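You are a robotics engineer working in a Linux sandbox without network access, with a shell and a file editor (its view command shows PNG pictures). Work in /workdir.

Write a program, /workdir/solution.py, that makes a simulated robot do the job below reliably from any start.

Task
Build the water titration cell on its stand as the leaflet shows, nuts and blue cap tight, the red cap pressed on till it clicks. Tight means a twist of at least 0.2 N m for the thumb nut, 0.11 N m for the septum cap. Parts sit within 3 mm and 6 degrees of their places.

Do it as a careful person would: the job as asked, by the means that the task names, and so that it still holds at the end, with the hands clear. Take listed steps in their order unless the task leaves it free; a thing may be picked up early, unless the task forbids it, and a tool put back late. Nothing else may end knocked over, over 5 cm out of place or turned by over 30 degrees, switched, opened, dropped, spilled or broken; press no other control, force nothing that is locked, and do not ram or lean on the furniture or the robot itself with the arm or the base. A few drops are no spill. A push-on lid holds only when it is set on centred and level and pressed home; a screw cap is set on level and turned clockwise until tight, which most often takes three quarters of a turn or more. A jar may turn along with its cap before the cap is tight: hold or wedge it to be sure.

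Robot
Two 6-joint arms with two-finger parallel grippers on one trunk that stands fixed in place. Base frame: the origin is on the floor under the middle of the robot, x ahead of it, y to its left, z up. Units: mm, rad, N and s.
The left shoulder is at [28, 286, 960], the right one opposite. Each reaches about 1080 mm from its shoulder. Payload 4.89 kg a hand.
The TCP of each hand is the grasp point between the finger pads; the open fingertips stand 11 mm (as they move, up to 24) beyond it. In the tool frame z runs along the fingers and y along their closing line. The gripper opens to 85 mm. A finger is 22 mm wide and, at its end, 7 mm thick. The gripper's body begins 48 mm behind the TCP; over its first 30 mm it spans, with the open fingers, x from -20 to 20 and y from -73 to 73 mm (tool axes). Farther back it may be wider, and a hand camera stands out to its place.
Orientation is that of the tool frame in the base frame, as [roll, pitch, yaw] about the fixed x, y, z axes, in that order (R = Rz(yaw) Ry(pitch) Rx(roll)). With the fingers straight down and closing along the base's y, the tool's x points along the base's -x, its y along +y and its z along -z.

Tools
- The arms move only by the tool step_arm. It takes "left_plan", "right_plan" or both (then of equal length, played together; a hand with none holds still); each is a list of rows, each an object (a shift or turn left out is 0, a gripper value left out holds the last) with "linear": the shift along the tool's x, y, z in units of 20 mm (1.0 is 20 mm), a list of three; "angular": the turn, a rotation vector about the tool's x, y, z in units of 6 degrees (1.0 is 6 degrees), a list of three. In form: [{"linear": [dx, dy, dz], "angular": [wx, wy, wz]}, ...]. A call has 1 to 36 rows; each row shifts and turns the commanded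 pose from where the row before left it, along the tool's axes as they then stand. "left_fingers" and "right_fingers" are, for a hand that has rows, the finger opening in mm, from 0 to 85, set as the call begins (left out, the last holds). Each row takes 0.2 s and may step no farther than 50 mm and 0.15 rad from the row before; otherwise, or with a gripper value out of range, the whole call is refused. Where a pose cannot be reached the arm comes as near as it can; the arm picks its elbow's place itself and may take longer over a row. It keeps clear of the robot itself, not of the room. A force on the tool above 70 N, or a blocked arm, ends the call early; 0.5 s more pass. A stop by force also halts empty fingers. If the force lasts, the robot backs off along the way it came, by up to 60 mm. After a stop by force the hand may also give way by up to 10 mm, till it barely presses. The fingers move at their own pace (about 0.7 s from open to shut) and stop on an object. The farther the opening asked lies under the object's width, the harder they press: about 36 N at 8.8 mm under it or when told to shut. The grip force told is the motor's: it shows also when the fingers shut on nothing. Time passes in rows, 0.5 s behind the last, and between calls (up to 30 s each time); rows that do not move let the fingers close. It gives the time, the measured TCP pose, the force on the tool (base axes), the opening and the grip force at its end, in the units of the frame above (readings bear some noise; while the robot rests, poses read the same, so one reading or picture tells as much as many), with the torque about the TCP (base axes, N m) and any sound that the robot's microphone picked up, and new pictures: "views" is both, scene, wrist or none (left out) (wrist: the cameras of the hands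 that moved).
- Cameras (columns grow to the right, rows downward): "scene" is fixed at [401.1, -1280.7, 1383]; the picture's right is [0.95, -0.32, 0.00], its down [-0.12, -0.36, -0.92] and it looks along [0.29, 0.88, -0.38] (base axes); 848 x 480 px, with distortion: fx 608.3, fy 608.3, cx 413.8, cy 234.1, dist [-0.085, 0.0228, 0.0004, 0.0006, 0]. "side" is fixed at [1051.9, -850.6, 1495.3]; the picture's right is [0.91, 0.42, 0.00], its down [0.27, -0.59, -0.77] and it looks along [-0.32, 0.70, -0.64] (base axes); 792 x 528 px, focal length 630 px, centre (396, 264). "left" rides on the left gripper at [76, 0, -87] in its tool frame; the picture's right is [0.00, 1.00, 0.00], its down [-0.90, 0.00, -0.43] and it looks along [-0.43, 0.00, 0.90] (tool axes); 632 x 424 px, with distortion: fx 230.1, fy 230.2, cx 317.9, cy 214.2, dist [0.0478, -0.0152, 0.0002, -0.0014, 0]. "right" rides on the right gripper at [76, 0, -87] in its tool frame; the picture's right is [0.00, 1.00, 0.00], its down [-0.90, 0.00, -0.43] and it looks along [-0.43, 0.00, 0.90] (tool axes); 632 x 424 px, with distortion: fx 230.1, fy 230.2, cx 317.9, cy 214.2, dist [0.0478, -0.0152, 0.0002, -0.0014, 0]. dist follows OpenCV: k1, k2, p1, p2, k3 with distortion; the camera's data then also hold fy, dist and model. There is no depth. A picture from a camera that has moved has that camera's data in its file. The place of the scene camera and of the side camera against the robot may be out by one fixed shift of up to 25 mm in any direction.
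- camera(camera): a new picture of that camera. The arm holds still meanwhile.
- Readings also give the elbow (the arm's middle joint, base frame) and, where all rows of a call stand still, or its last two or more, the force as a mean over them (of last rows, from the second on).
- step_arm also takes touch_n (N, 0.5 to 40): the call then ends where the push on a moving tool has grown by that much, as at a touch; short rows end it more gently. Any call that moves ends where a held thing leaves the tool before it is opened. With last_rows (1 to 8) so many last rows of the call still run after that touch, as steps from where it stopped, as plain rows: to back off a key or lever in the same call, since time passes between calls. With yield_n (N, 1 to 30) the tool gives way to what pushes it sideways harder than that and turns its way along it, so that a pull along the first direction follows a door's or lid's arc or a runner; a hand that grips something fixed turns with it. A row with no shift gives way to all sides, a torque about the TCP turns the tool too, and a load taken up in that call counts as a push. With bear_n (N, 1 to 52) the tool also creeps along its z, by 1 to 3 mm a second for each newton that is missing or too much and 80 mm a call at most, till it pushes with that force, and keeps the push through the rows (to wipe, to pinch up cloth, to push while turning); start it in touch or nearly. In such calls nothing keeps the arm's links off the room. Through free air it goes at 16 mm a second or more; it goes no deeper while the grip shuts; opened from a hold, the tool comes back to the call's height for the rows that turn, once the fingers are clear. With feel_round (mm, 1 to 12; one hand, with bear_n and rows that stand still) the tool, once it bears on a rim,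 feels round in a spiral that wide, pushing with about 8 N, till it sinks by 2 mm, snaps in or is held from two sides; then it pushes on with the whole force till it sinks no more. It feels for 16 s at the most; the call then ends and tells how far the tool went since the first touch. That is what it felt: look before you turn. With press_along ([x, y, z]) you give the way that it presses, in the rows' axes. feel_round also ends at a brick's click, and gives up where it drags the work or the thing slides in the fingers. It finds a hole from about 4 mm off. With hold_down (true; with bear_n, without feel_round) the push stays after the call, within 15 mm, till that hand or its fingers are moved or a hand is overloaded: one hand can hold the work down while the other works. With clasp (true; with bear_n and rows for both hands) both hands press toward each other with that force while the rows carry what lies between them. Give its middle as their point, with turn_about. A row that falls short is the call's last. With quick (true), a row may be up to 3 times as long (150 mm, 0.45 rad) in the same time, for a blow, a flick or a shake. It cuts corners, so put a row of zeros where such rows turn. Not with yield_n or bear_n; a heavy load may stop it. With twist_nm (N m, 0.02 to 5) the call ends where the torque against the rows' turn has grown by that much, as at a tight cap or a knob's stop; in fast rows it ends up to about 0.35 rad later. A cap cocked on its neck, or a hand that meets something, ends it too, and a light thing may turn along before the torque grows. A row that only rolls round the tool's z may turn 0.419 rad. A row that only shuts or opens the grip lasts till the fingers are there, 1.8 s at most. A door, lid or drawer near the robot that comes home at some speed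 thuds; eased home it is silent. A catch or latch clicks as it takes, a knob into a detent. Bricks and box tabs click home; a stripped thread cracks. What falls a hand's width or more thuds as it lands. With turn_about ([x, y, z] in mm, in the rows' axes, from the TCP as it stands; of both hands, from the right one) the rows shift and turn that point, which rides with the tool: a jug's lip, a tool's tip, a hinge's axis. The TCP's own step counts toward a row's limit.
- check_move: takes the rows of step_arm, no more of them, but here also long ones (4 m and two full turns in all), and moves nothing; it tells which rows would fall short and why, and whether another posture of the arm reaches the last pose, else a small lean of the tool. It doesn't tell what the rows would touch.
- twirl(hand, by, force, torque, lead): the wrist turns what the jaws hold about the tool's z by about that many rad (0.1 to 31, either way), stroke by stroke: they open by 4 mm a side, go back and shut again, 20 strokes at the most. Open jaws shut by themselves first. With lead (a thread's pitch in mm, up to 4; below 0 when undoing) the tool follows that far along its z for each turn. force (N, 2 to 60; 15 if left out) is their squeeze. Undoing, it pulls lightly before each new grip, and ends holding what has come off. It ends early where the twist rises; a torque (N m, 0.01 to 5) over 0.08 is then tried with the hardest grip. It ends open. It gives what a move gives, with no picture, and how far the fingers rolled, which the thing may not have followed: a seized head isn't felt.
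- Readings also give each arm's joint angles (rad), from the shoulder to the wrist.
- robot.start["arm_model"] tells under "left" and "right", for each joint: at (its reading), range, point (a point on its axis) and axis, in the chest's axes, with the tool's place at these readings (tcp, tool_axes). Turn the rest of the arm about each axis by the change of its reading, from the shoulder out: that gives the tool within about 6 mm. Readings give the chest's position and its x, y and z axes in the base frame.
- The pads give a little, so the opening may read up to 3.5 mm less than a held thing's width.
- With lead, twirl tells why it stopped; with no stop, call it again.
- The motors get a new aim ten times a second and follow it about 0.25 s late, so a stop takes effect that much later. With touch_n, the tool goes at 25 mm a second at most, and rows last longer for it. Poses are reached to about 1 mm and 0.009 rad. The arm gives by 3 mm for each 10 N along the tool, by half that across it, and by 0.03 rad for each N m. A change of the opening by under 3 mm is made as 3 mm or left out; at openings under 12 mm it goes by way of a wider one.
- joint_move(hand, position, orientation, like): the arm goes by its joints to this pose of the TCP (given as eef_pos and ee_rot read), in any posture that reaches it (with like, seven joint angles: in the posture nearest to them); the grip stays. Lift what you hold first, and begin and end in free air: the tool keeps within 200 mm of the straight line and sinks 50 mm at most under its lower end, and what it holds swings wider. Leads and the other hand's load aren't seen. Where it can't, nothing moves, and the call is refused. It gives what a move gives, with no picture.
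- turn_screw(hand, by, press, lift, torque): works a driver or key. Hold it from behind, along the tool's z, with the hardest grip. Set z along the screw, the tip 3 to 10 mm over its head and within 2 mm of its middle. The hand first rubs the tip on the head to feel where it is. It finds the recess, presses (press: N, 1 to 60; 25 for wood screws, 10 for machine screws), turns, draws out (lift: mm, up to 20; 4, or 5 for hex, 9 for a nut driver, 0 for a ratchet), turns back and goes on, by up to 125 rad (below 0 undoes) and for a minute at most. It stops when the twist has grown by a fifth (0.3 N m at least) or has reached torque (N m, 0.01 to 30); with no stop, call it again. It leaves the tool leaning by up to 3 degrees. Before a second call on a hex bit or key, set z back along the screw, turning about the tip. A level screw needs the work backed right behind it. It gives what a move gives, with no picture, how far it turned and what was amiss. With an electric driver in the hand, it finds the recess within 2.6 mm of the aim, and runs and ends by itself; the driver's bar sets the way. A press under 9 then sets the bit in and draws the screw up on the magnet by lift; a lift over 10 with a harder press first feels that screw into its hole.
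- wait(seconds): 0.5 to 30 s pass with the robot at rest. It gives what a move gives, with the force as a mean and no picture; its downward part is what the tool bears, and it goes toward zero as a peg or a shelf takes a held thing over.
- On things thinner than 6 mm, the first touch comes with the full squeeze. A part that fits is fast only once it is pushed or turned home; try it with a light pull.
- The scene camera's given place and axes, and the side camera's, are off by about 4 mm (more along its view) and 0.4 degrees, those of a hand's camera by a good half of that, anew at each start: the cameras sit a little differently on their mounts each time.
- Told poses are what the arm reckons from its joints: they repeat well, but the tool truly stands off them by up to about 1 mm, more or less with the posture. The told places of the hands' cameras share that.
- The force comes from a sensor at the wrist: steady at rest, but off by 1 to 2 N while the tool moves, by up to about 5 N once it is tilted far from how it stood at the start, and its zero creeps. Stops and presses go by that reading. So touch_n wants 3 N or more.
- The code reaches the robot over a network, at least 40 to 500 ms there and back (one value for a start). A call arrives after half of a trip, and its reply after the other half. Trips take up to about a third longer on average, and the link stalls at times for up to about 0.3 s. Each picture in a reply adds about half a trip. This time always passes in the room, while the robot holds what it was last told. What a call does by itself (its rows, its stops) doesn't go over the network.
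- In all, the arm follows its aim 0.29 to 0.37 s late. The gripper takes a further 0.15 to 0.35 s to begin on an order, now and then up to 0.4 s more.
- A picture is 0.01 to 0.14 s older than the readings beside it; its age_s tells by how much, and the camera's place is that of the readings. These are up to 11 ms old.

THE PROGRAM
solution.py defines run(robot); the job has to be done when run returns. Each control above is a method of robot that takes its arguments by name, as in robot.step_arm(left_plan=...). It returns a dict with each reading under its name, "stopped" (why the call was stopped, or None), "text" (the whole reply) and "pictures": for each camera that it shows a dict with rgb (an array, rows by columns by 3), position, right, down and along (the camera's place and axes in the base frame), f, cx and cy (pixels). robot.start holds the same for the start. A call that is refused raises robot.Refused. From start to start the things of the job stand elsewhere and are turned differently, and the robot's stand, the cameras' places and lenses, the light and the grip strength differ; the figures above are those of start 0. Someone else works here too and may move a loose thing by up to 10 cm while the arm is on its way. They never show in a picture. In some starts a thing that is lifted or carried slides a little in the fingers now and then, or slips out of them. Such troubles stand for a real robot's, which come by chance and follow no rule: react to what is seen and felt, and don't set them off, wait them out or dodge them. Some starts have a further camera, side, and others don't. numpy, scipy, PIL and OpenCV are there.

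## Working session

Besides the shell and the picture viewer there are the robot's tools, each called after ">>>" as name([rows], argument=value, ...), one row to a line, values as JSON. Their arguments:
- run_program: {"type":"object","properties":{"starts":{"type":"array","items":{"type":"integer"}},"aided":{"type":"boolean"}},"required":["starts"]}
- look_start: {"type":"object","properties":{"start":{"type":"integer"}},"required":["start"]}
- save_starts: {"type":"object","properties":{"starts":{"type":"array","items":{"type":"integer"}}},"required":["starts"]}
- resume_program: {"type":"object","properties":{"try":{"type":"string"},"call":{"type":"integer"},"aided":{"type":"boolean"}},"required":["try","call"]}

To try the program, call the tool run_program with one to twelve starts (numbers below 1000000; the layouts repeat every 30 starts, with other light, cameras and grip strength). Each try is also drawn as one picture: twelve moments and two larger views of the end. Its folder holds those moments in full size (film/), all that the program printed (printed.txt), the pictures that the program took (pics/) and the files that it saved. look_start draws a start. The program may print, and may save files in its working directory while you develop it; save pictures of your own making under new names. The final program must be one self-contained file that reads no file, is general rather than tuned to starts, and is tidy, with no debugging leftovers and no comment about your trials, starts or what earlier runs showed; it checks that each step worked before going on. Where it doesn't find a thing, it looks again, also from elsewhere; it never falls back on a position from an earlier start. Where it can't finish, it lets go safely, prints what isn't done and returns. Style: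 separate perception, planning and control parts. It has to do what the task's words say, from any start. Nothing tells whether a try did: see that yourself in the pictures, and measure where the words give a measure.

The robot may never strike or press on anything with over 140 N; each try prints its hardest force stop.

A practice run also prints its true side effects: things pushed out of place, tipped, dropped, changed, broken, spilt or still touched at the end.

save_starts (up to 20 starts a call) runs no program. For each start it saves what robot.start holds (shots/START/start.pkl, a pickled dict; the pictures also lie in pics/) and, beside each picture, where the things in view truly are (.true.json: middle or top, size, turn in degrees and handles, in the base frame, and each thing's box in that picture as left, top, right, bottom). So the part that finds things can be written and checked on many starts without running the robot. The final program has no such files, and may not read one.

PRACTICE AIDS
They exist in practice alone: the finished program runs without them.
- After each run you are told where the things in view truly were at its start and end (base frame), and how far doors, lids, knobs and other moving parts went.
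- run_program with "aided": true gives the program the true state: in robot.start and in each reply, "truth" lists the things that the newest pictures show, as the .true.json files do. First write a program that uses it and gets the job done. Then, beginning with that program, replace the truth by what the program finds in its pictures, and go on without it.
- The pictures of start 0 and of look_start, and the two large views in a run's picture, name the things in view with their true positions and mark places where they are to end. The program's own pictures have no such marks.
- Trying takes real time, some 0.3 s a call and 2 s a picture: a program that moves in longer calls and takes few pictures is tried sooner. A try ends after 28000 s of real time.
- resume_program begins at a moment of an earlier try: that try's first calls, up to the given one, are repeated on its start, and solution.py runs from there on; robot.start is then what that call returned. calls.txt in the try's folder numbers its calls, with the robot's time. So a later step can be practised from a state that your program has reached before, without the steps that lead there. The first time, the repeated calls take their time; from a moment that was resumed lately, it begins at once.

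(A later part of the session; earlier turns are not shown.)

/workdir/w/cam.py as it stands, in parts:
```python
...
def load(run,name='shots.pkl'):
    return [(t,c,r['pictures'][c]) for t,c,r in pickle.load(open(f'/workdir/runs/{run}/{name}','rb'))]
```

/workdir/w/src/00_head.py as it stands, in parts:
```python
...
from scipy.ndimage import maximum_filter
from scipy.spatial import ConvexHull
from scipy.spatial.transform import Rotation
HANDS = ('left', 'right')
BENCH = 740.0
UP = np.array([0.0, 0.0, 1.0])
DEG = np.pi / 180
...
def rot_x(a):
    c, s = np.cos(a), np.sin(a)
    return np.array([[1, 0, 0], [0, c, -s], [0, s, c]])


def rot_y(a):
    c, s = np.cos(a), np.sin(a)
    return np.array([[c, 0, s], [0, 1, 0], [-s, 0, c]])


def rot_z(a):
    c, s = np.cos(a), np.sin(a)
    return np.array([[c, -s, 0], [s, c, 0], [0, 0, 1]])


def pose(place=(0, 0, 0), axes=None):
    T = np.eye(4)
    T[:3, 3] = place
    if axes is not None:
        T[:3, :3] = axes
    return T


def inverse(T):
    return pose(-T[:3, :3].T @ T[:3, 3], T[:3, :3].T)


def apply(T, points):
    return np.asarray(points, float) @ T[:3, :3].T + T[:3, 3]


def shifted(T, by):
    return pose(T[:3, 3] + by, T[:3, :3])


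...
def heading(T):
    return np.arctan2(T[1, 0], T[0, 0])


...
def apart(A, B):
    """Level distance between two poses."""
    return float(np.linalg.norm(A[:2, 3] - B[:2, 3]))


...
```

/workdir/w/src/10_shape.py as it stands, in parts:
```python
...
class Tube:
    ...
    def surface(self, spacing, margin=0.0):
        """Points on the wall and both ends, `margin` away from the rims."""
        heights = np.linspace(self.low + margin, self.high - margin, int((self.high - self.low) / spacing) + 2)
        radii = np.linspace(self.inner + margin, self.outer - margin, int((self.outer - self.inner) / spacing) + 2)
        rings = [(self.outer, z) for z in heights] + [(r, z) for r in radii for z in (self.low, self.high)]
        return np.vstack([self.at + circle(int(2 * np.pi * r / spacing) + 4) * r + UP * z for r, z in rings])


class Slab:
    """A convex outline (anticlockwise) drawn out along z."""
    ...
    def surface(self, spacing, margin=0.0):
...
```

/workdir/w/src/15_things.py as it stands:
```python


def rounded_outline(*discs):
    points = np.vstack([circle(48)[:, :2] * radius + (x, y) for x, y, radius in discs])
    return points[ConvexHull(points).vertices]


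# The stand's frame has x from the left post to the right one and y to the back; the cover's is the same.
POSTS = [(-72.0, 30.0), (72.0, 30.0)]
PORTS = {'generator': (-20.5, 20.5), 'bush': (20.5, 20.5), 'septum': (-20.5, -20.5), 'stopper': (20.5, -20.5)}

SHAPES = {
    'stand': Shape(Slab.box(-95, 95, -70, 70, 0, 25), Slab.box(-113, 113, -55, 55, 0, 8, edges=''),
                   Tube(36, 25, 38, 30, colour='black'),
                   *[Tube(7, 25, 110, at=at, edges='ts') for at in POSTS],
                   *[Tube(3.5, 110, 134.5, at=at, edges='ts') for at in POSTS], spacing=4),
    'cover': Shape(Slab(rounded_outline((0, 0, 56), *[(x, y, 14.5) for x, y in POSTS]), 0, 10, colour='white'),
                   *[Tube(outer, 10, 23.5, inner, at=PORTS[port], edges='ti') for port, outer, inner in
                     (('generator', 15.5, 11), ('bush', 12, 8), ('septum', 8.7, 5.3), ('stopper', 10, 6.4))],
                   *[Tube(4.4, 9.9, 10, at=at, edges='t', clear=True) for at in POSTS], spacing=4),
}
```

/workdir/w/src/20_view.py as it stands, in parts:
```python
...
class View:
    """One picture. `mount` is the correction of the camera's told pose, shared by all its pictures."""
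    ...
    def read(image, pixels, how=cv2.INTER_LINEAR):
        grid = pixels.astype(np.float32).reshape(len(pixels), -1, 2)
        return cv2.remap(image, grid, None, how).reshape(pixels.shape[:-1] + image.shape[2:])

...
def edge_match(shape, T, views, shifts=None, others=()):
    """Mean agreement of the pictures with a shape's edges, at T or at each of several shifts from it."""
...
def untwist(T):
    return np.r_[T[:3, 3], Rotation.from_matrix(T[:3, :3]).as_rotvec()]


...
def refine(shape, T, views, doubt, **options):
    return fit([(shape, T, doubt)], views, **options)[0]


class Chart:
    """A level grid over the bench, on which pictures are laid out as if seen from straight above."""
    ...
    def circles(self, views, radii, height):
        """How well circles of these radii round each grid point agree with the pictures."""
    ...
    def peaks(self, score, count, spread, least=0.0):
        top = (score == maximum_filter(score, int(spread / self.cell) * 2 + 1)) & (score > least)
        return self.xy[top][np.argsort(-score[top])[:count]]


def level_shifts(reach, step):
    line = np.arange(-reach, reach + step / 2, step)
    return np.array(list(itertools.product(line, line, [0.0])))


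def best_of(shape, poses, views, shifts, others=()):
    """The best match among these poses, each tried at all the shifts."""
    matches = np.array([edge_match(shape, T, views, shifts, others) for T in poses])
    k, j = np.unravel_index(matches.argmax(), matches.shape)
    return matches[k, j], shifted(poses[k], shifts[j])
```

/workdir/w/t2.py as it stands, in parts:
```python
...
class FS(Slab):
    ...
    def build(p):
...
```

View /workdir/w/a.png

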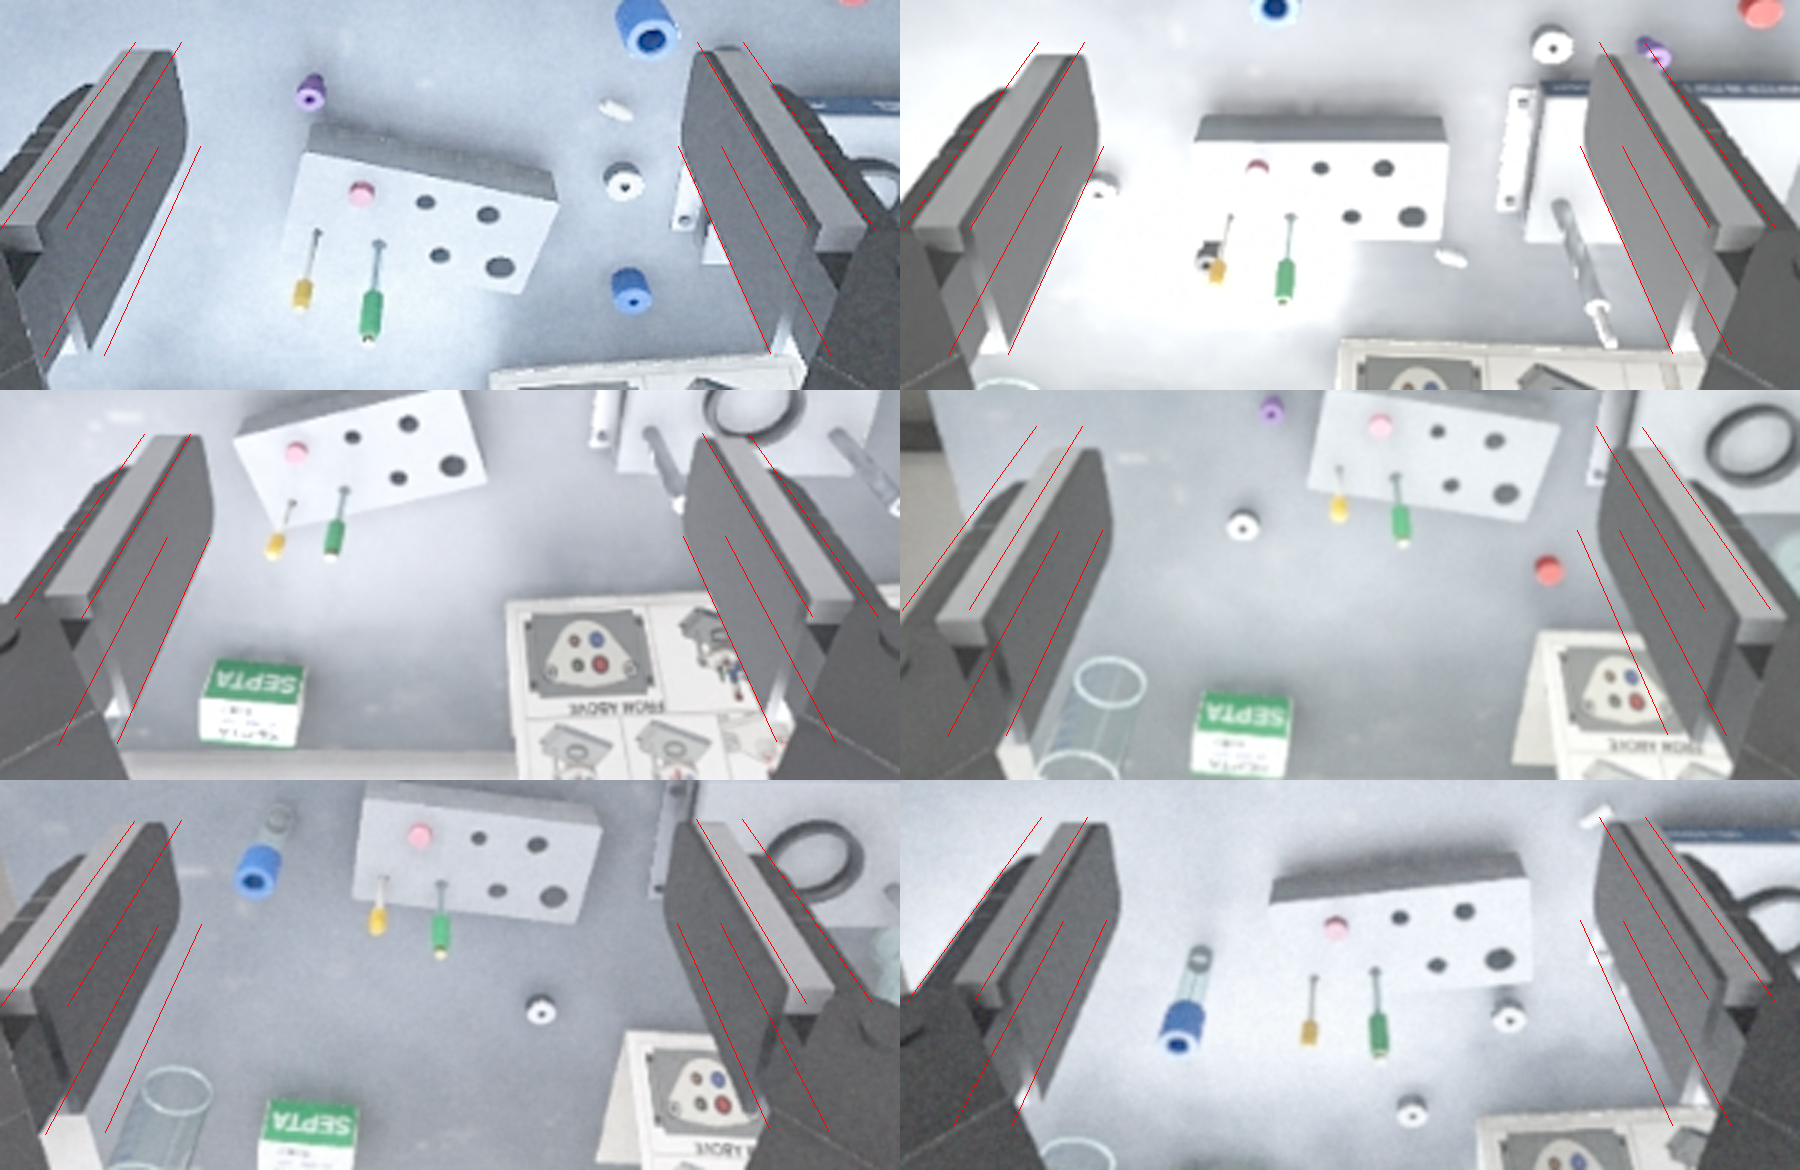

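```bash
cd /workdir; cat >> w/src/15_things.py <<'E'


def finger_tip(opening):
    """How far the fingertips stand beyond the TCP."""
    return float(np.interp(opening, [0, 12, 25, 40, 60, 72, 85], [24.2, 24.6, 24.0, 22.7, 19.2, 15.8, 10.9]))


def hand_boxes(opening):
    """The hand as boxes in the tool frame: their poses and half sizes. The two pads come first."""
    y, z = opening / 2, finger_tip(opening)
    crank = np.interp(opening, [10, 40, 85], [60, 63, 66]), np.interp(opening, [10, 40, 85], [-65, -72, -87])
    links = [((y + 3.75, z - 33.75), (y + 3.75, z - 3.75), 3.75, 11), ((y + 10.5, z - 42), (y + 10.5, z - 9.5), 3.5, 8),
             ((y + 8, z - 45), (y + 26, z - 51), 6, 13.5), ((y + 7.7, z - 44.5), (13, -78), 6.5, 20),
             ((y + 26, z - 51), crank, 6, 13.5)]
    boxes = []
    for a, b, thick, wide in links:
        for side in (1, -1):
            a3, b3 = np.array([0, side * a[0], a[1]]), np.array([0, side * b[0], b[1]])
            along = b3 - a3
            boxes.append((pose((a3 + b3) / 2, rot_x(np.arctan2(-along[1], along[2]))),
                          (wide, thick, np.linalg.norm(along) / 2 + thick)))
    for x, z, half in ((0, -56, (20, 28, 8)), (0, -83, (20, 56, 20)), (0, -150, (38, 38, 50)), (-44, -102, (12, 18, 20)),
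                       (85, -101, (18, 22, 17)), (53, -118, (17, 10, 13))):
        boxes.append((pose((x, 0, z)), half))
    return np.array([T for T, _ in boxes]), np.array([half for _, half in boxes], float)


CUBE = np.array(list(itertools.product((-1, 1), repeat=3)))


def hand_corners(opening):
    return np.array([apply(T, CUBE * half) for T, half in zip(*hand_boxes(opening))])
E
cat > w/src/30_kin.py <<'E'


# ======================================================================================================
# Planning
# ======================================================================================================

SIDE = {'left': 1, 'right': -1}
UPPER_ARM, FOREARM, WRIST_SIDE, WRIST_OUT, TOOL = 425.0, 392.0, 134.0, 100.0, 242.0
STRETCH = 812.0
WRIST_RANGE = 2.95
DOWN = np.diag([-1.0, 1.0, -1.0])


def shoulder(hand):
    return np.array([60.0, 420.0 * SIDE[hand], 960.0])


def flange(hand):
    return np.array([[-1, 0, 0], [0, 0, -SIDE[hand]], [0, -SIDE[hand], 0]])


def arm_plane(hand, T):
    """The arm's swing, the wrist's pitch and bend, and how far out and up the forearm has to reach."""
    wrist = T[:3, 3] - TOOL * T[:3, 2] - shoulder(hand)
    swing = np.arctan2(wrist[1], wrist[0]) + SIDE[hand] * np.arcsin(WRIST_SIDE / max(np.hypot(*wrist[:2]), 200))
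    along, wrist = T[:3, 2] @ rot_z(swing), wrist @ rot_z(swing)
    pitch, bend = np.arctan2(-along[0], -along[2]), np.arccos(np.clip(-SIDE[hand] * along[1], -1, 1))
    return swing, pitch, bend, wrist[0] - WRIST_OUT * np.cos(pitch), wrist[2] + WRIST_OUT * np.sin(pitch)


def joints(hand, T, slack=0.0):
    """Swing, shoulder, elbow, pitch, bend and roll for a tool pose, or None if it is out of easy reach."""
    swing, pitch, bend, out, up = arm_plane(hand, T)
    span = np.hypot(out, up)
    rest = (rot_z(swing) @ rot_y(pitch) @ rot_x(SIDE[hand] * bend)).T @ T[:3, :3] @ flange(hand).T
    roll = np.arctan2(rest[0, 2], rest[0, 0])
    easy = (span < STRETCH + slack and out > 230 - 20 * slack and abs(roll) < WRIST_RANGE + 0.03 * slack
            and abs(bend - np.pi / 2) < 1.15 + 0.03 * slack and -1.75 - 0.03 * slack < pitch < 1.2 + 0.03 * slack)
    if not easy:
        return None
    elbow = np.arccos(min((span ** 2 - UPPER_ARM ** 2 - FOREARM ** 2) / (2 * UPPER_ARM * FOREARM), 1))
    lift = np.arctan2(out, up) - np.arctan2(FOREARM * np.sin(elbow), UPPER_ARM + FOREARM * np.cos(elbow))
    return np.array([swing, lift, elbow, pitch, bend, roll])


def skeleton(hand, q):
    """The elbow, the forearm's end and the two wrist joints."""
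    swing, lift, elbow, pitch = q[:4]
    a = np.array([UPPER_ARM * np.sin(lift), 0, UPPER_ARM * np.cos(lift)])
    b = a + (FOREARM * np.sin(lift + elbow), 0, FOREARM * np.cos(lift + elbow))
    c = b - (0, SIDE[hand] * WRIST_SIDE, 0)
    d = c + (WRIST_OUT * np.cos(pitch), 0, -WRIST_OUT * np.sin(pitch))
    return shoulder(hand) + np.array([a, b, c, d]) @ rot_z(swing).T


def tool_pose(hand, q):
    axes = rot_z(q[0]) @ rot_y(q[3]) @ rot_x(SIDE[hand] * q[4]) @ rot_y(q[5]) @ flange(hand)
    return pose(skeleton(hand, q)[3] + TOOL * axes[:, 2], axes)


def arm_balls(hand, T):
    """Centres of balls, 62 mm in radius, that cover the forearm and the wrist."""
    q = joints(hand, T, slack=8)
    if q is None:
        return T[None, :3, 3] - TOOL * T[:3, 2]
    bones = skeleton(hand, q)
    return np.vstack([np.linspace(a, b, n) for a, b, n in zip(bones, bones[1:], (8, 3, 3))])


def within_reach(hand, T):
    """T, drawn back toward the shoulder as far as the arm needs."""
    for _ in range(3):
        swing, _, _, out, up = arm_plane(hand, T)
        over = out - np.sqrt(max((STRETCH - 1) ** 2 - up ** 2, 0))
        T = shifted(T, -rot_z(swing)[:, 0] * max(over, 0))
    return T


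def between(A, B, step, angle):
    """Poses on the straight way from A (left out) to B."""
    spin = Rotation.from_matrix(B[:3, :3] @ A[:3, :3].T).as_rotvec()
    n = max(1, int(np.ceil(max(np.linalg.norm(B[:3, 3] - A[:3, 3]) / step, np.linalg.norm(spin) / angle))))
    return [pose(A[:3, 3] + (B[:3, 3] - A[:3, 3]) * k / n, Rotation.from_rotvec(spin * k / n).as_matrix() @ A[:3, :3])
            for k in range(1, n + 1)]


def by_joints(hand, A, B):
    """Poses on the way from A (left out) to B on which all joints turn evenly, or None."""
    a, b = joints(hand, A, slack=4), joints(hand, B, slack=4)
    if a is None or b is None:
        return None
    fine = [tool_pose(hand, q) for q in np.linspace(a, b, 9)]
    longest = max(max(np.linalg.norm(s[:3]) / 42, np.linalg.norm(s[3:]) / 0.13)
                  for s in (untwist(inverse(P) @ Q) for P, Q in zip(fine, fine[1:])))
    return [tool_pose(hand, q) for q in np.linspace(a, b, int(8 * longest) + 2)[1:-1]] + [B]


class Room:
    """What a hand must keep clear of: the bench, and a cloud of points for each thing."""

    def __init__(self, clouds):
        self.clouds = [(cloud, cloud.min(0), cloud.max(0)) for cloud in clouds]

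    def gaps(self, T, opening, within=30.0):
        """The hand's distance from each thing, as far as it is under `within`."""
        frames, halves = hand_boxes(opening)
        frames = T @ frames
        spans = np.einsum('kij,kj->ki', np.abs(frames[:, :3, :3]), halves) + within
        lows, highs = frames[:, :3, 3] - spans, frames[:, :3, 3] + spans
        gaps = np.full(len(self.clouds) + 1, within)
        for k, (cloud, low, high) in enumerate(self.clouds):
            for j in np.flatnonzero(((lows < high) & (highs > low)).all(1)):
                beyond = np.abs((cloud - frames[j, :3, 3]) @ frames[j, :3, :3]) - halves[j]
                outside = np.maximum(beyond, 0)
                gaps[k] = min(gaps[k], np.sqrt(np.einsum('ij,ij->i', outside, outside).min()))
        return gaps

    def gap_of_points(self, points, radius, within=30.0):
        """The distance of balls round these points from the things."""
        gap = within
        for cloud, low, high in self.clouds:
            near = points[((points > low - radius - gap) & (points < high + radius + gap)).all(1)]
            if len(near):
                gap = min(gap, cdist(near, cloud).min() - radius)
        return gap

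    def arm_gap(self, hand, T):
        balls = arm_balls(hand, T)
        return min(self.gap_of_points(balls, 62), balls[:, 2].min() - 62 - BENCH)

    def gap(self, hand, T, opening, load=None):
        """The least distance of arm, hand and load (points in the tool frame) from the things."""
        gap = min(self.gaps(T, opening).min(), self.arm_gap(hand, T))
        return gap if load is None else min(gap, self.gap_of_points(apply(T, load), 2))


def lowest(T, opening, load=None):
    """The height above the bench of the lowest point of hand and load."""
    points = hand_corners(opening).reshape(-1, 3)
    return apply(T, points if load is None else np.vstack([points, load]))[:, 2].min() - BENCH


def route(room, hand, start, goal, opening, load=None):
    """Poses that lead up from `start`, over everything and down to `goal`, or None."""
    near = apart(start, goal) < 110 and np.linalg.norm(untwist(inverse(start) @ goal)[3:]) < 0.5
    ends = [min(room.gap(hand, T, opening, load) - 1.5, 12) for T in (start, goal)]
    heights = [lowest(T, opening, load) for T in (start, goal)]

    def rise(T, by):
        return [within_reach(hand, P) for P in between(T, shifted(T, UP * by), 20, 1)] if by > 1 else []

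    def clear(poses, margin):
        return all(room.gap(hand, T, opening, load) >= margin for T in poses)

    for level in ([min(heights), max(heights)] if near else []) + list(range(125, 400, 30)):
        up, down = ([T] + rise(T, level - height) for T, height in zip((start, goal), heights))
        across = by_joints(hand, up[-1], down[-1])
        if across is None or min(lowest(T, opening, load) for T in across) < level - (3 if near else 20):
            continue
        dense = [T for A, B in zip([up[-1]] + across, across) for T in between(A, B, 22, 0.1)]
        if clear(dense, min(ends) if level < 125 else 12) and clear(up[1:], ends[0]) and clear(down[1:], ends[1]):
            return up[2:-1:2] + up[1:][-1:] + across + down[-3:0:-2] + down[:1] * (len(down) > 1)
    return None


CAMERA = pose((76, 0, -87), np.array([[0, -0.9028, -0.4301], [1, 0, 0], [0, -0.4301, 0.9028]]))


def leaning(yaw, tilt):
    """Tool axes with level jaws: the fingers point down, and by `tilt` toward `yaw`, away from the camera."""
    return rot_z(yaw) @ rot_y(-tilt) @ DOWN


def bearing(hand, point):
    """The direction in which the arm reaches out to a point."""
    return arm_plane(hand, pose(point, DOWN))[0]


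def resting(hand):
    return tool_pose(hand, joints(hand, pose((500, 430 * SIDE[hand], 1090), DOWN)))
E
sed -i 's/^from scipy.spatial import ConvexHull/from scipy.spatial import ConvexHull\nfrom scipy.spatial.distance import cdist/' w/src/00_head.py
cat > w/src/40_arm.py <<'E'


# ======================================================================================================
# Control
# ======================================================================================================

class Trouble(Exception):
    """A step did not go as planned."""


class Arm:
    """One arm with its gripper and camera. `aim` follows the pose that the robot was last told."""

    def __init__(self, robot, hand):
        self.robot, self.hand = robot, hand
        self.mount = np.eye(4)
        self.take(robot.start)
        self.aim = self.pose

    def take(self, reply):
        self.reply = reply
        self.pose = pose(reply[self.hand + '_eef_pos'],
                         Rotation.from_euler('xyz', reply[self.hand + '_ee_rot']).as_matrix())
        self.opening = reply[self.hand + '_grip_width']
        self.squeeze = reply[self.hand + '_grip_force']
        self.force = np.array(reply.get(self.hand + '_mean force', reply[self.hand + '_wrist_force']), float)
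        self.torque = np.array(reply[self.hand + '_torque'], float)

    def play(self, poses, still=0, fingers=None, **options):
        """Runs through the poses, one row each; returns why it was stopped, or None."""
        poses = list(poses)
        poses += [poses[-1] if poses else self.aim] * still
        if fingers is not None:
            options[self.hand + '_fingers'] = float(np.clip(fingers, 0, 85))
        for first in range(0, len(poses), 36):
            part = poses[first:first + 36]
            steps = [untwist(inverse(A) @ B) for A, B in zip([self.aim] + part, part)]
            rows = [{'linear': (s[:3] / 20).tolist(), 'angular': (s[3:] / (6 * DEG)).tolist()} for s in steps]
            self.take(self.robot.step_arm(**{self.hand + '_plan': rows}, **options))
            self.aim = part[-1]
            trace(self, options)
            if self.reply['stopped']:
                self.aim = self.pose
                return self.reply['stopped']
        return None

    def line(self, goal, step=40.0, **options):
        return self.play(between(self.aim, goal, step, 0.13), **options)

    def follow(self, poses, **options):
        """A move through free air, after which the arm is where it aims."""
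        poses = [T for A, B in zip([self.aim] + poses, poses) for T in between(A, B, 48, 0.145)]
        stopped = self.play(poses, **options)
        off = untwist(inverse(self.aim) @ self.pose)
        self.aim = self.pose
        if stopped or np.linalg.norm(off[:3]) > 12:
            raise Trouble(f'the {self.hand} arm did not get through: {stopped or "it fell short"}')

    def jaws(self, opening):
        self.play([], still=4, fingers=opening)

    def look(self, blocked=True):
        picture = self.robot.camera(camera=self.hand)['pictures'][self.hand]
        corners = apply(self.pose, hand_corners(self.opening)[:12] * (1, 1, 1))
        view = View(picture, self.mount, corners if blocked else None)
        view.tool, view.opening = self.pose, self.opening
        keep(self, picture)
        return view
E
cat > w/dev.py <<'E'


import pickle, time
np.set_printoptions(precision=2, suppress=True, linewidth=200)
LOG = open('log.txt', 'w')
SHOT = [0]
def log(*a): print(*a, file=LOG, flush=True)
def trace(arm, options):
    r = arm.reply; extra = [l for l in r['text'].split('\n') if not l.startswith(('left', 'right', 'chest', 'time_s', 'stopped', 'pictures'))]
    log(f"   {r['time_s']:.0f}s {arm.hand[0]}", arm.pose[:3, 3], 'off', arm.pose[:3, 3] - arm.aim[:3, 3], 'F', arm.force, 'T', arm.torque, 'w', arm.opening, arm.squeeze, options or '', (r['stopped'] or '')[:150], extra or '')
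def keep(arm, picture):
    SHOT[0] += 1
    p = dict(picture); p['png'] = cv2.imencode('.png', p.pop('rgb'))[1]
    with open('views.pkl', 'ab') as f: pickle.dump(dict(n=SHOT[0], hand=arm.hand, picture=p, tool=arm.pose, opening=arm.opening, mount=arm.mount.copy(), time=arm.reply['time_s'], truth=arm.reply.get('truth')), f)
    log('   shot', SHOT[0])
E
cat > w/exp6.py <<'E'


def rough_stand(views):
    chart = Chart((300, -900), (1150, 600), 2.5); best = []
    for view in views:
        for xy in chart.peaks(chart.circles([view], (36, 30), 38), 4, 30):
            m, T = best_of(SHAPES['stand'], [pose((*xy, BENCH), rot_z(a * DEG)) for a in range(-170, -10, 4)], [view], level_shifts(2, 2))
            T = refine(SHAPES['stand'], T, [view], FLAT); best.append((edge_match(SHAPES['stand'], T, [view]), T))
    return max(best, key=lambda b: b[0])


def run(robot):
    arms = {h: Arm(robot, h) for h in HANDS}
    m, S = rough_stand([View(robot.start['pictures'][c]) for c in ('scene', 'side') if c in robot.start['pictures']])
    log('stand', m, S[:3, 3], heading(S) / DEG)
    room = Room([apply(S, SHAPES['stand'].cloud), apply(S, Slab.box(-400, 400, 230, 400, 0, 270).surface(15))])
    spots = [(-400, -170, 0), (-370, 10, 25), (-150, 0, -25), (-140, -180, 0), (110, -180, 0), (120, 0, 25), (340, 10, -25), (360, -170, 0)]
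    busy = None
    for x, y, dy in spots:
        eye = apply(S, (x, y, 305)); opts = []
        for h in HANDS:
            R = leaning(heading(S) + np.pi / 2 + dy * DEG, 0)
            want = pose(eye - R @ CAMERA[:3, 3], R); T = within_reach(h, want)
            opts.append((apart(T, want) + 0.1 * np.linalg.norm(eye - shoulder(h)) + 1e4 * (joints(h, T) is None), h, T))
        _, h, T = min(opts, key=lambda o: o[0])
        if busy != h:
            o = arms['left' if h == 'right' else 'right']; o.follow(by_joints(o.hand, o.aim, resting(o.hand))); busy = h
        a = arms[h]; way = route(room, h, a.aim, T, 85)
        log(h, _, len(way or []))
        a.follow(way, still=1); a.look()
E
cat > w/build.sh <<'E'
#!/bin/bash
# usage: build.sh experiment.py  -> solution.py with dev hooks
cd /workdir; cat w/src/*.py w/dev.py "$@" > solution.py; python3 -m py_compile solution.py
E
chmod +x w/build.sh; w/build.sh w/exp6.py; python3 - <<'E'
import glob,time
exec(''.join(open(f).read() for f in sorted(glob.glob('/workdir/w/src/*.py'))))
np.set_printoptions(precision=2,suppress=True)
T=pose((700,-100,900),leaning(.3,.4)); q=joints('right',T); print(q,np.abs(tool_pose('right',q)-T).max())
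room=Room([apply(pose((800,0,740),rot_z(-1.57)),SHAPES['stand'].cloud)])
t=time.time(); w=route(room,'right',pose((700,-300,790),DOWN),pose((800,0,890),leaning(1,.2)),40); print(time.time()-t); print(np.array(w)[:,:3,3])
E
```

```text
[ 0.27  0.52  1.73 -0.4   1.56 -0.03] 1.1368683772161603e-13
0.03181648254394531
[[ 700.   -300.    826.49]
 [ 700.   -300.    862.97]
 [ 700.   -300.    899.46]
 [ 700.   -300.    917.7 ]
 [ 722.04 -268.23  919.86]
 [ 741.68 -234.41  921.43]
 [ 758.74 -198.72  922.42]
 [ 773.03 -161.37  922.85]
 [ 784.43 -122.59  922.75]
 [ 792.79  -82.6   922.13]
 [ 798.01  -41.65  921.02]
 [ 800.      0.    919.43]
 [ 800.      0.    890.  ]]
```

>>> run_program(starts=[0,1,25])

```text
start 0: the program crashed; ended at 5 s after 3 calls; force stops 0; side effects: none; picture: runs/011_start0/film.png
truly, at the start (base frame, mm): titration cell middle [769.0, 54.0, 780.0], turned 117.0 degrees; cell stirrer middle [814.0, -247.0, 745.0], turned -116.0 degrees; seal ring middle [1048.0, 291.0, 744.0], turned 91.0 degrees; cell cover middle [736.0, 237.0, 752.0], turned 3.0 degrees; septum middle [865.0, -424.0, 771.0], turned -105.0 degrees; electrode bush middle [687.0, -181.0, 752.0], turned -177.0 degrees; bored stopper middle [793.0, -457.0, 751.0], turned 2.0 degrees; indicator electrode middle [917.0, -414.0, 794.0], turned -105.0 degrees; drain tube middle [904.0, -459.0, 788.0], turned -105.0 degrees; generator electrode middle [702.0, -257.0, 783.0], turned 89.0 degrees; drying tube middle [997.0, -81.0, 775.0], turned -42.0 degrees; thumb nut middle [876.0, -236.0, 747.0], turned 155.0 degrees; thumb nut middle [773.0, -177.0, 747.0], turned 141.0 degrees; septum cap middle [989.0, -218.0, 750.0], turned -38.0 degrees; drying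 tube cap middle [712.0, -110.0, 746.0], turned 175.0 degrees; electrode holder middle [899.0, -386.0, 755.0], turned -105.0 degrees
truly, at the end (base frame, mm): titration cell middle [769.0, 54.0, 780.0], turned 117.0 degrees; cell stirrer middle [814.0, -247.0, 745.0], turned -116.0 degrees; seal ring middle [1048.0, 291.0, 744.0], turned 91.0 degrees; cell cover middle [736.0, 237.0, 752.0], turned 3.0 degrees; septum middle [865.0, -424.0, 771.0], turned -105.0 degrees; electrode bush middle [687.0, -181.0, 752.0], turned -177.0 degrees; bored stopper middle [793.0, -457.0, 751.0], turned 2.0 degrees; indicator electrode middle [917.0, -414.0, 794.0], turned -105.0 degrees; drain tube middle [904.0, -459.0, 788.0], turned -105.0 degrees; generator electrode middle [702.0, -257.0, 783.0], turned 89.0 degrees; drying tube middle [997.0, -81.0, 775.0], turned -42.0 degrees; thumb nut middle [876.0, -236.0, 747.0], turned 155.0 degrees; thumb nut middle [773.0, -177.0, 747.0], turned 141.0 degrees; septum cap middle [989.0, -218.0, 750.0], turned -38.0 degrees; drying tube cap middle [712.0, -110.0, 746.0], turned 175.0 degrees
Traceback (most recent call last):
  File "solution.py", line 778, in run
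    a.follow(way, still=1); a.look()
                            ~~~~~~^^
  File "solution.py", line 730, in look
    view = View(picture, self.mount, corners if blocked else None)
  File "solution.py", line 276, in __init__
    for corners in masked or ():
                   ^^^^^^^^^^^^
ValueError: The truth value of an array with more than one element is ambiguous. Use a.any() or a.all()

start 1: the program crashed; ended at 6 s after 3 calls; force stops 0; side effects: none; picture: runs/011_start1/film.png
truly, at the start (base frame, mm): titration cell middle [949.0, 168.0, 780.0], turned -14.0 degrees; cell stirrer middle [931.0, -125.0, 745.0], turned -109.0 degrees; seal ring middle [872.0, 337.0, 744.0], turned 33.0 degrees; cell cover middle [675.0, 315.0, 752.0], turned 70.0 degrees; septum middle [811.0, -278.0, 771.0], turned -90.0 degrees; electrode bush middle [918.0, -325.0, 752.0], turned 48.0 degrees; bored stopper middle [721.0, -2.0, 751.0], turned -54.0 degrees; indicator electrode middle [859.0, -256.0, 794.0], turned -90.0 degrees; drain tube middle [857.0, -302.0, 788.0], turned -90.0 degrees; generator electrode middle [641.0, -254.0, 783.0], turned 136.0 degrees; drying tube middle [635.0, -128.0, 775.0], turned -141.0 degrees; thumb nut middle [717.0, -71.0, 747.0], turned 176.0 degrees; thumb nut middle [851.0, -405.0, 747.0], turned 13.0 degrees; septum cap middle [628.0, 77.0, 750.0], turned 25.0 degrees; drying tube cap middle [689.0, 68.0, 746.0], turned 124.0 degrees; electrode holder middle [835.0, -233.0, 755.0], turned -90.0 degrees
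truly, at the end (base frame, mm): titration cell middle [949.0, 168.0, 780.0], turned -14.0 degrees; cell stirrer middle [931.0, -125.0, 745.0], turned -109.0 degrees; seal ring middle [872.0, 337.0, 744.0], turned 33.0 degrees; cell cover middle [675.0, 315.0, 752.0], turned 70.0 degrees; septum middle [811.0, -278.0, 771.0], turned -90.0 degrees; electrode bush middle [918.0, -325.0, 752.0], turned 48.0 degrees; bored stopper middle [721.0, -2.0, 751.0], turned -54.0 degrees; indicator electrode middle [859.0, -256.0, 794.0], turned -90.0 degrees; drain tube middle [857.0, -302.0, 788.0], turned -90.0 degrees; generator electrode middle [641.0, -254.0, 783.0], turned 136.0 degrees; drying tube middle [635.0, -128.0, 775.0], turned -141.0 degrees; thumb nut middle [717.0, -71.0, 747.0], turned 176.0 degrees; thumb nut middle [851.0, -405.0, 747.0], turned 13.0 degrees; septum cap middle [628.0, 77.0, 750.0], turned 25.0 degrees; drying tube cap middle [689.0, 68.0, 746.0], turned 124.0 degrees
Traceback (most recent call last):
  File "solution.py", line 778, in run
    a.follow(way, still=1); a.look()
                            ~~~~~~^^
  File "solution.py", line 730, in look
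    view = View(picture, self.mount, corners if blocked else None)
  File "solution.py", line 276, in __init__
    for corners in masked or ():
                   ^^^^^^^^^^^^
ValueError: The truth value of an array with more than one element is ambiguous. Use a.any() or a.all()

start 25: the program crashed; ended at 13 s after 3 calls; force stops 0; side effects: none; picture: runs/011_start25/film.png
truly, at the start (base frame, mm): titration cell middle [749.0, -438.0, 780.0], turned -85.0 degrees; cell stirrer middle [548.0, -642.0, 745.0], turned -168.0 degrees; seal ring middle [973.0, -405.0, 744.0], turned -41.0 degrees; cell cover middle [622.0, -269.0, 752.0], turned 159.0 degrees; septum middle [351.0, -634.0, 771.0], turned -147.0 degrees; electrode bush middle [321.0, -773.0, 752.0], turned 65.0 degrees; bored stopper middle [432.0, -469.0, 751.0], turned -94.0 degrees; indicator electrode middle [397.0, -661.0, 794.0], turned -147.0 degrees; drain tube middle [357.0, -685.0, 788.0], turned -147.0 degrees; generator electrode middle [416.0, -410.0, 783.0], turned -21.0 degrees; drying tube middle [497.0, -439.0, 775.0], turned -102.0 degrees; thumb nut middle [597.0, -688.0, 747.0], turned -49.0 degrees; thumb nut middle [618.0, -632.0, 747.0], turned -81.0 degrees; septum cap middle [231.0, -580.0, 750.0], turned 13.0 degrees; drying tube cap middle [261.0, -706.0, 746.0], turned 15.0 degrees; beaker middle [418.0, -1096.0, 787.0], turned -115.0 degrees
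truly, at the end (base frame, mm): titration cell middle [749.0, -438.0, 780.0], turned -85.0 degrees; cell stirrer middle [548.0, -642.0, 745.0], turned -168.0 degrees; seal ring middle [973.0, -405.0, 744.0], turned -41.0 degrees; cell cover middle [622.0, -269.0, 752.0], turned 159.0 degrees; septum middle [351.0, -634.0, 771.0], turned -147.0 degrees; electrode bush middle [321.0, -773.0, 752.0], turned 65.0 degrees; bored stopper middle [432.0, -469.0, 751.0], turned -94.0 degrees; indicator electrode middle [397.0, -661.0, 794.0], turned -147.0 degrees; drain tube middle [357.0, -685.0, 788.0], turned -147.0 degrees; generator electrode middle [416.0, -410.0, 783.0], turned -21.0 degrees; drying tube middle [497.0, -439.0, 775.0], turned -102.0 degrees; thumb nut middle [597.0, -688.0, 747.0], turned -49.0 degrees; thumb nut middle [618.0, -632.0, 747.0], turned -81.0 degrees; septum cap middle [231.0, -580.0, 750.0], turned 13.0 degrees; drying tube cap middle [261.0, -706.0, 746.0], turned 15.0 degrees
Traceback (most recent call last):
  File "solution.py", line 778, in run
    a.follow(way, still=1); a.look()
                            ~~~~~~^^
  File "solution.py", line 730, in look
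    view = View(picture, self.mount, corners if blocked else None)
  File "solution.py", line 276, in __init__
    for corners in masked or ():
                   ^^^^^^^^^^^^
ValueError: The truth value of an array with more than one element is ambiguous. Use a.any() or a.all()
```

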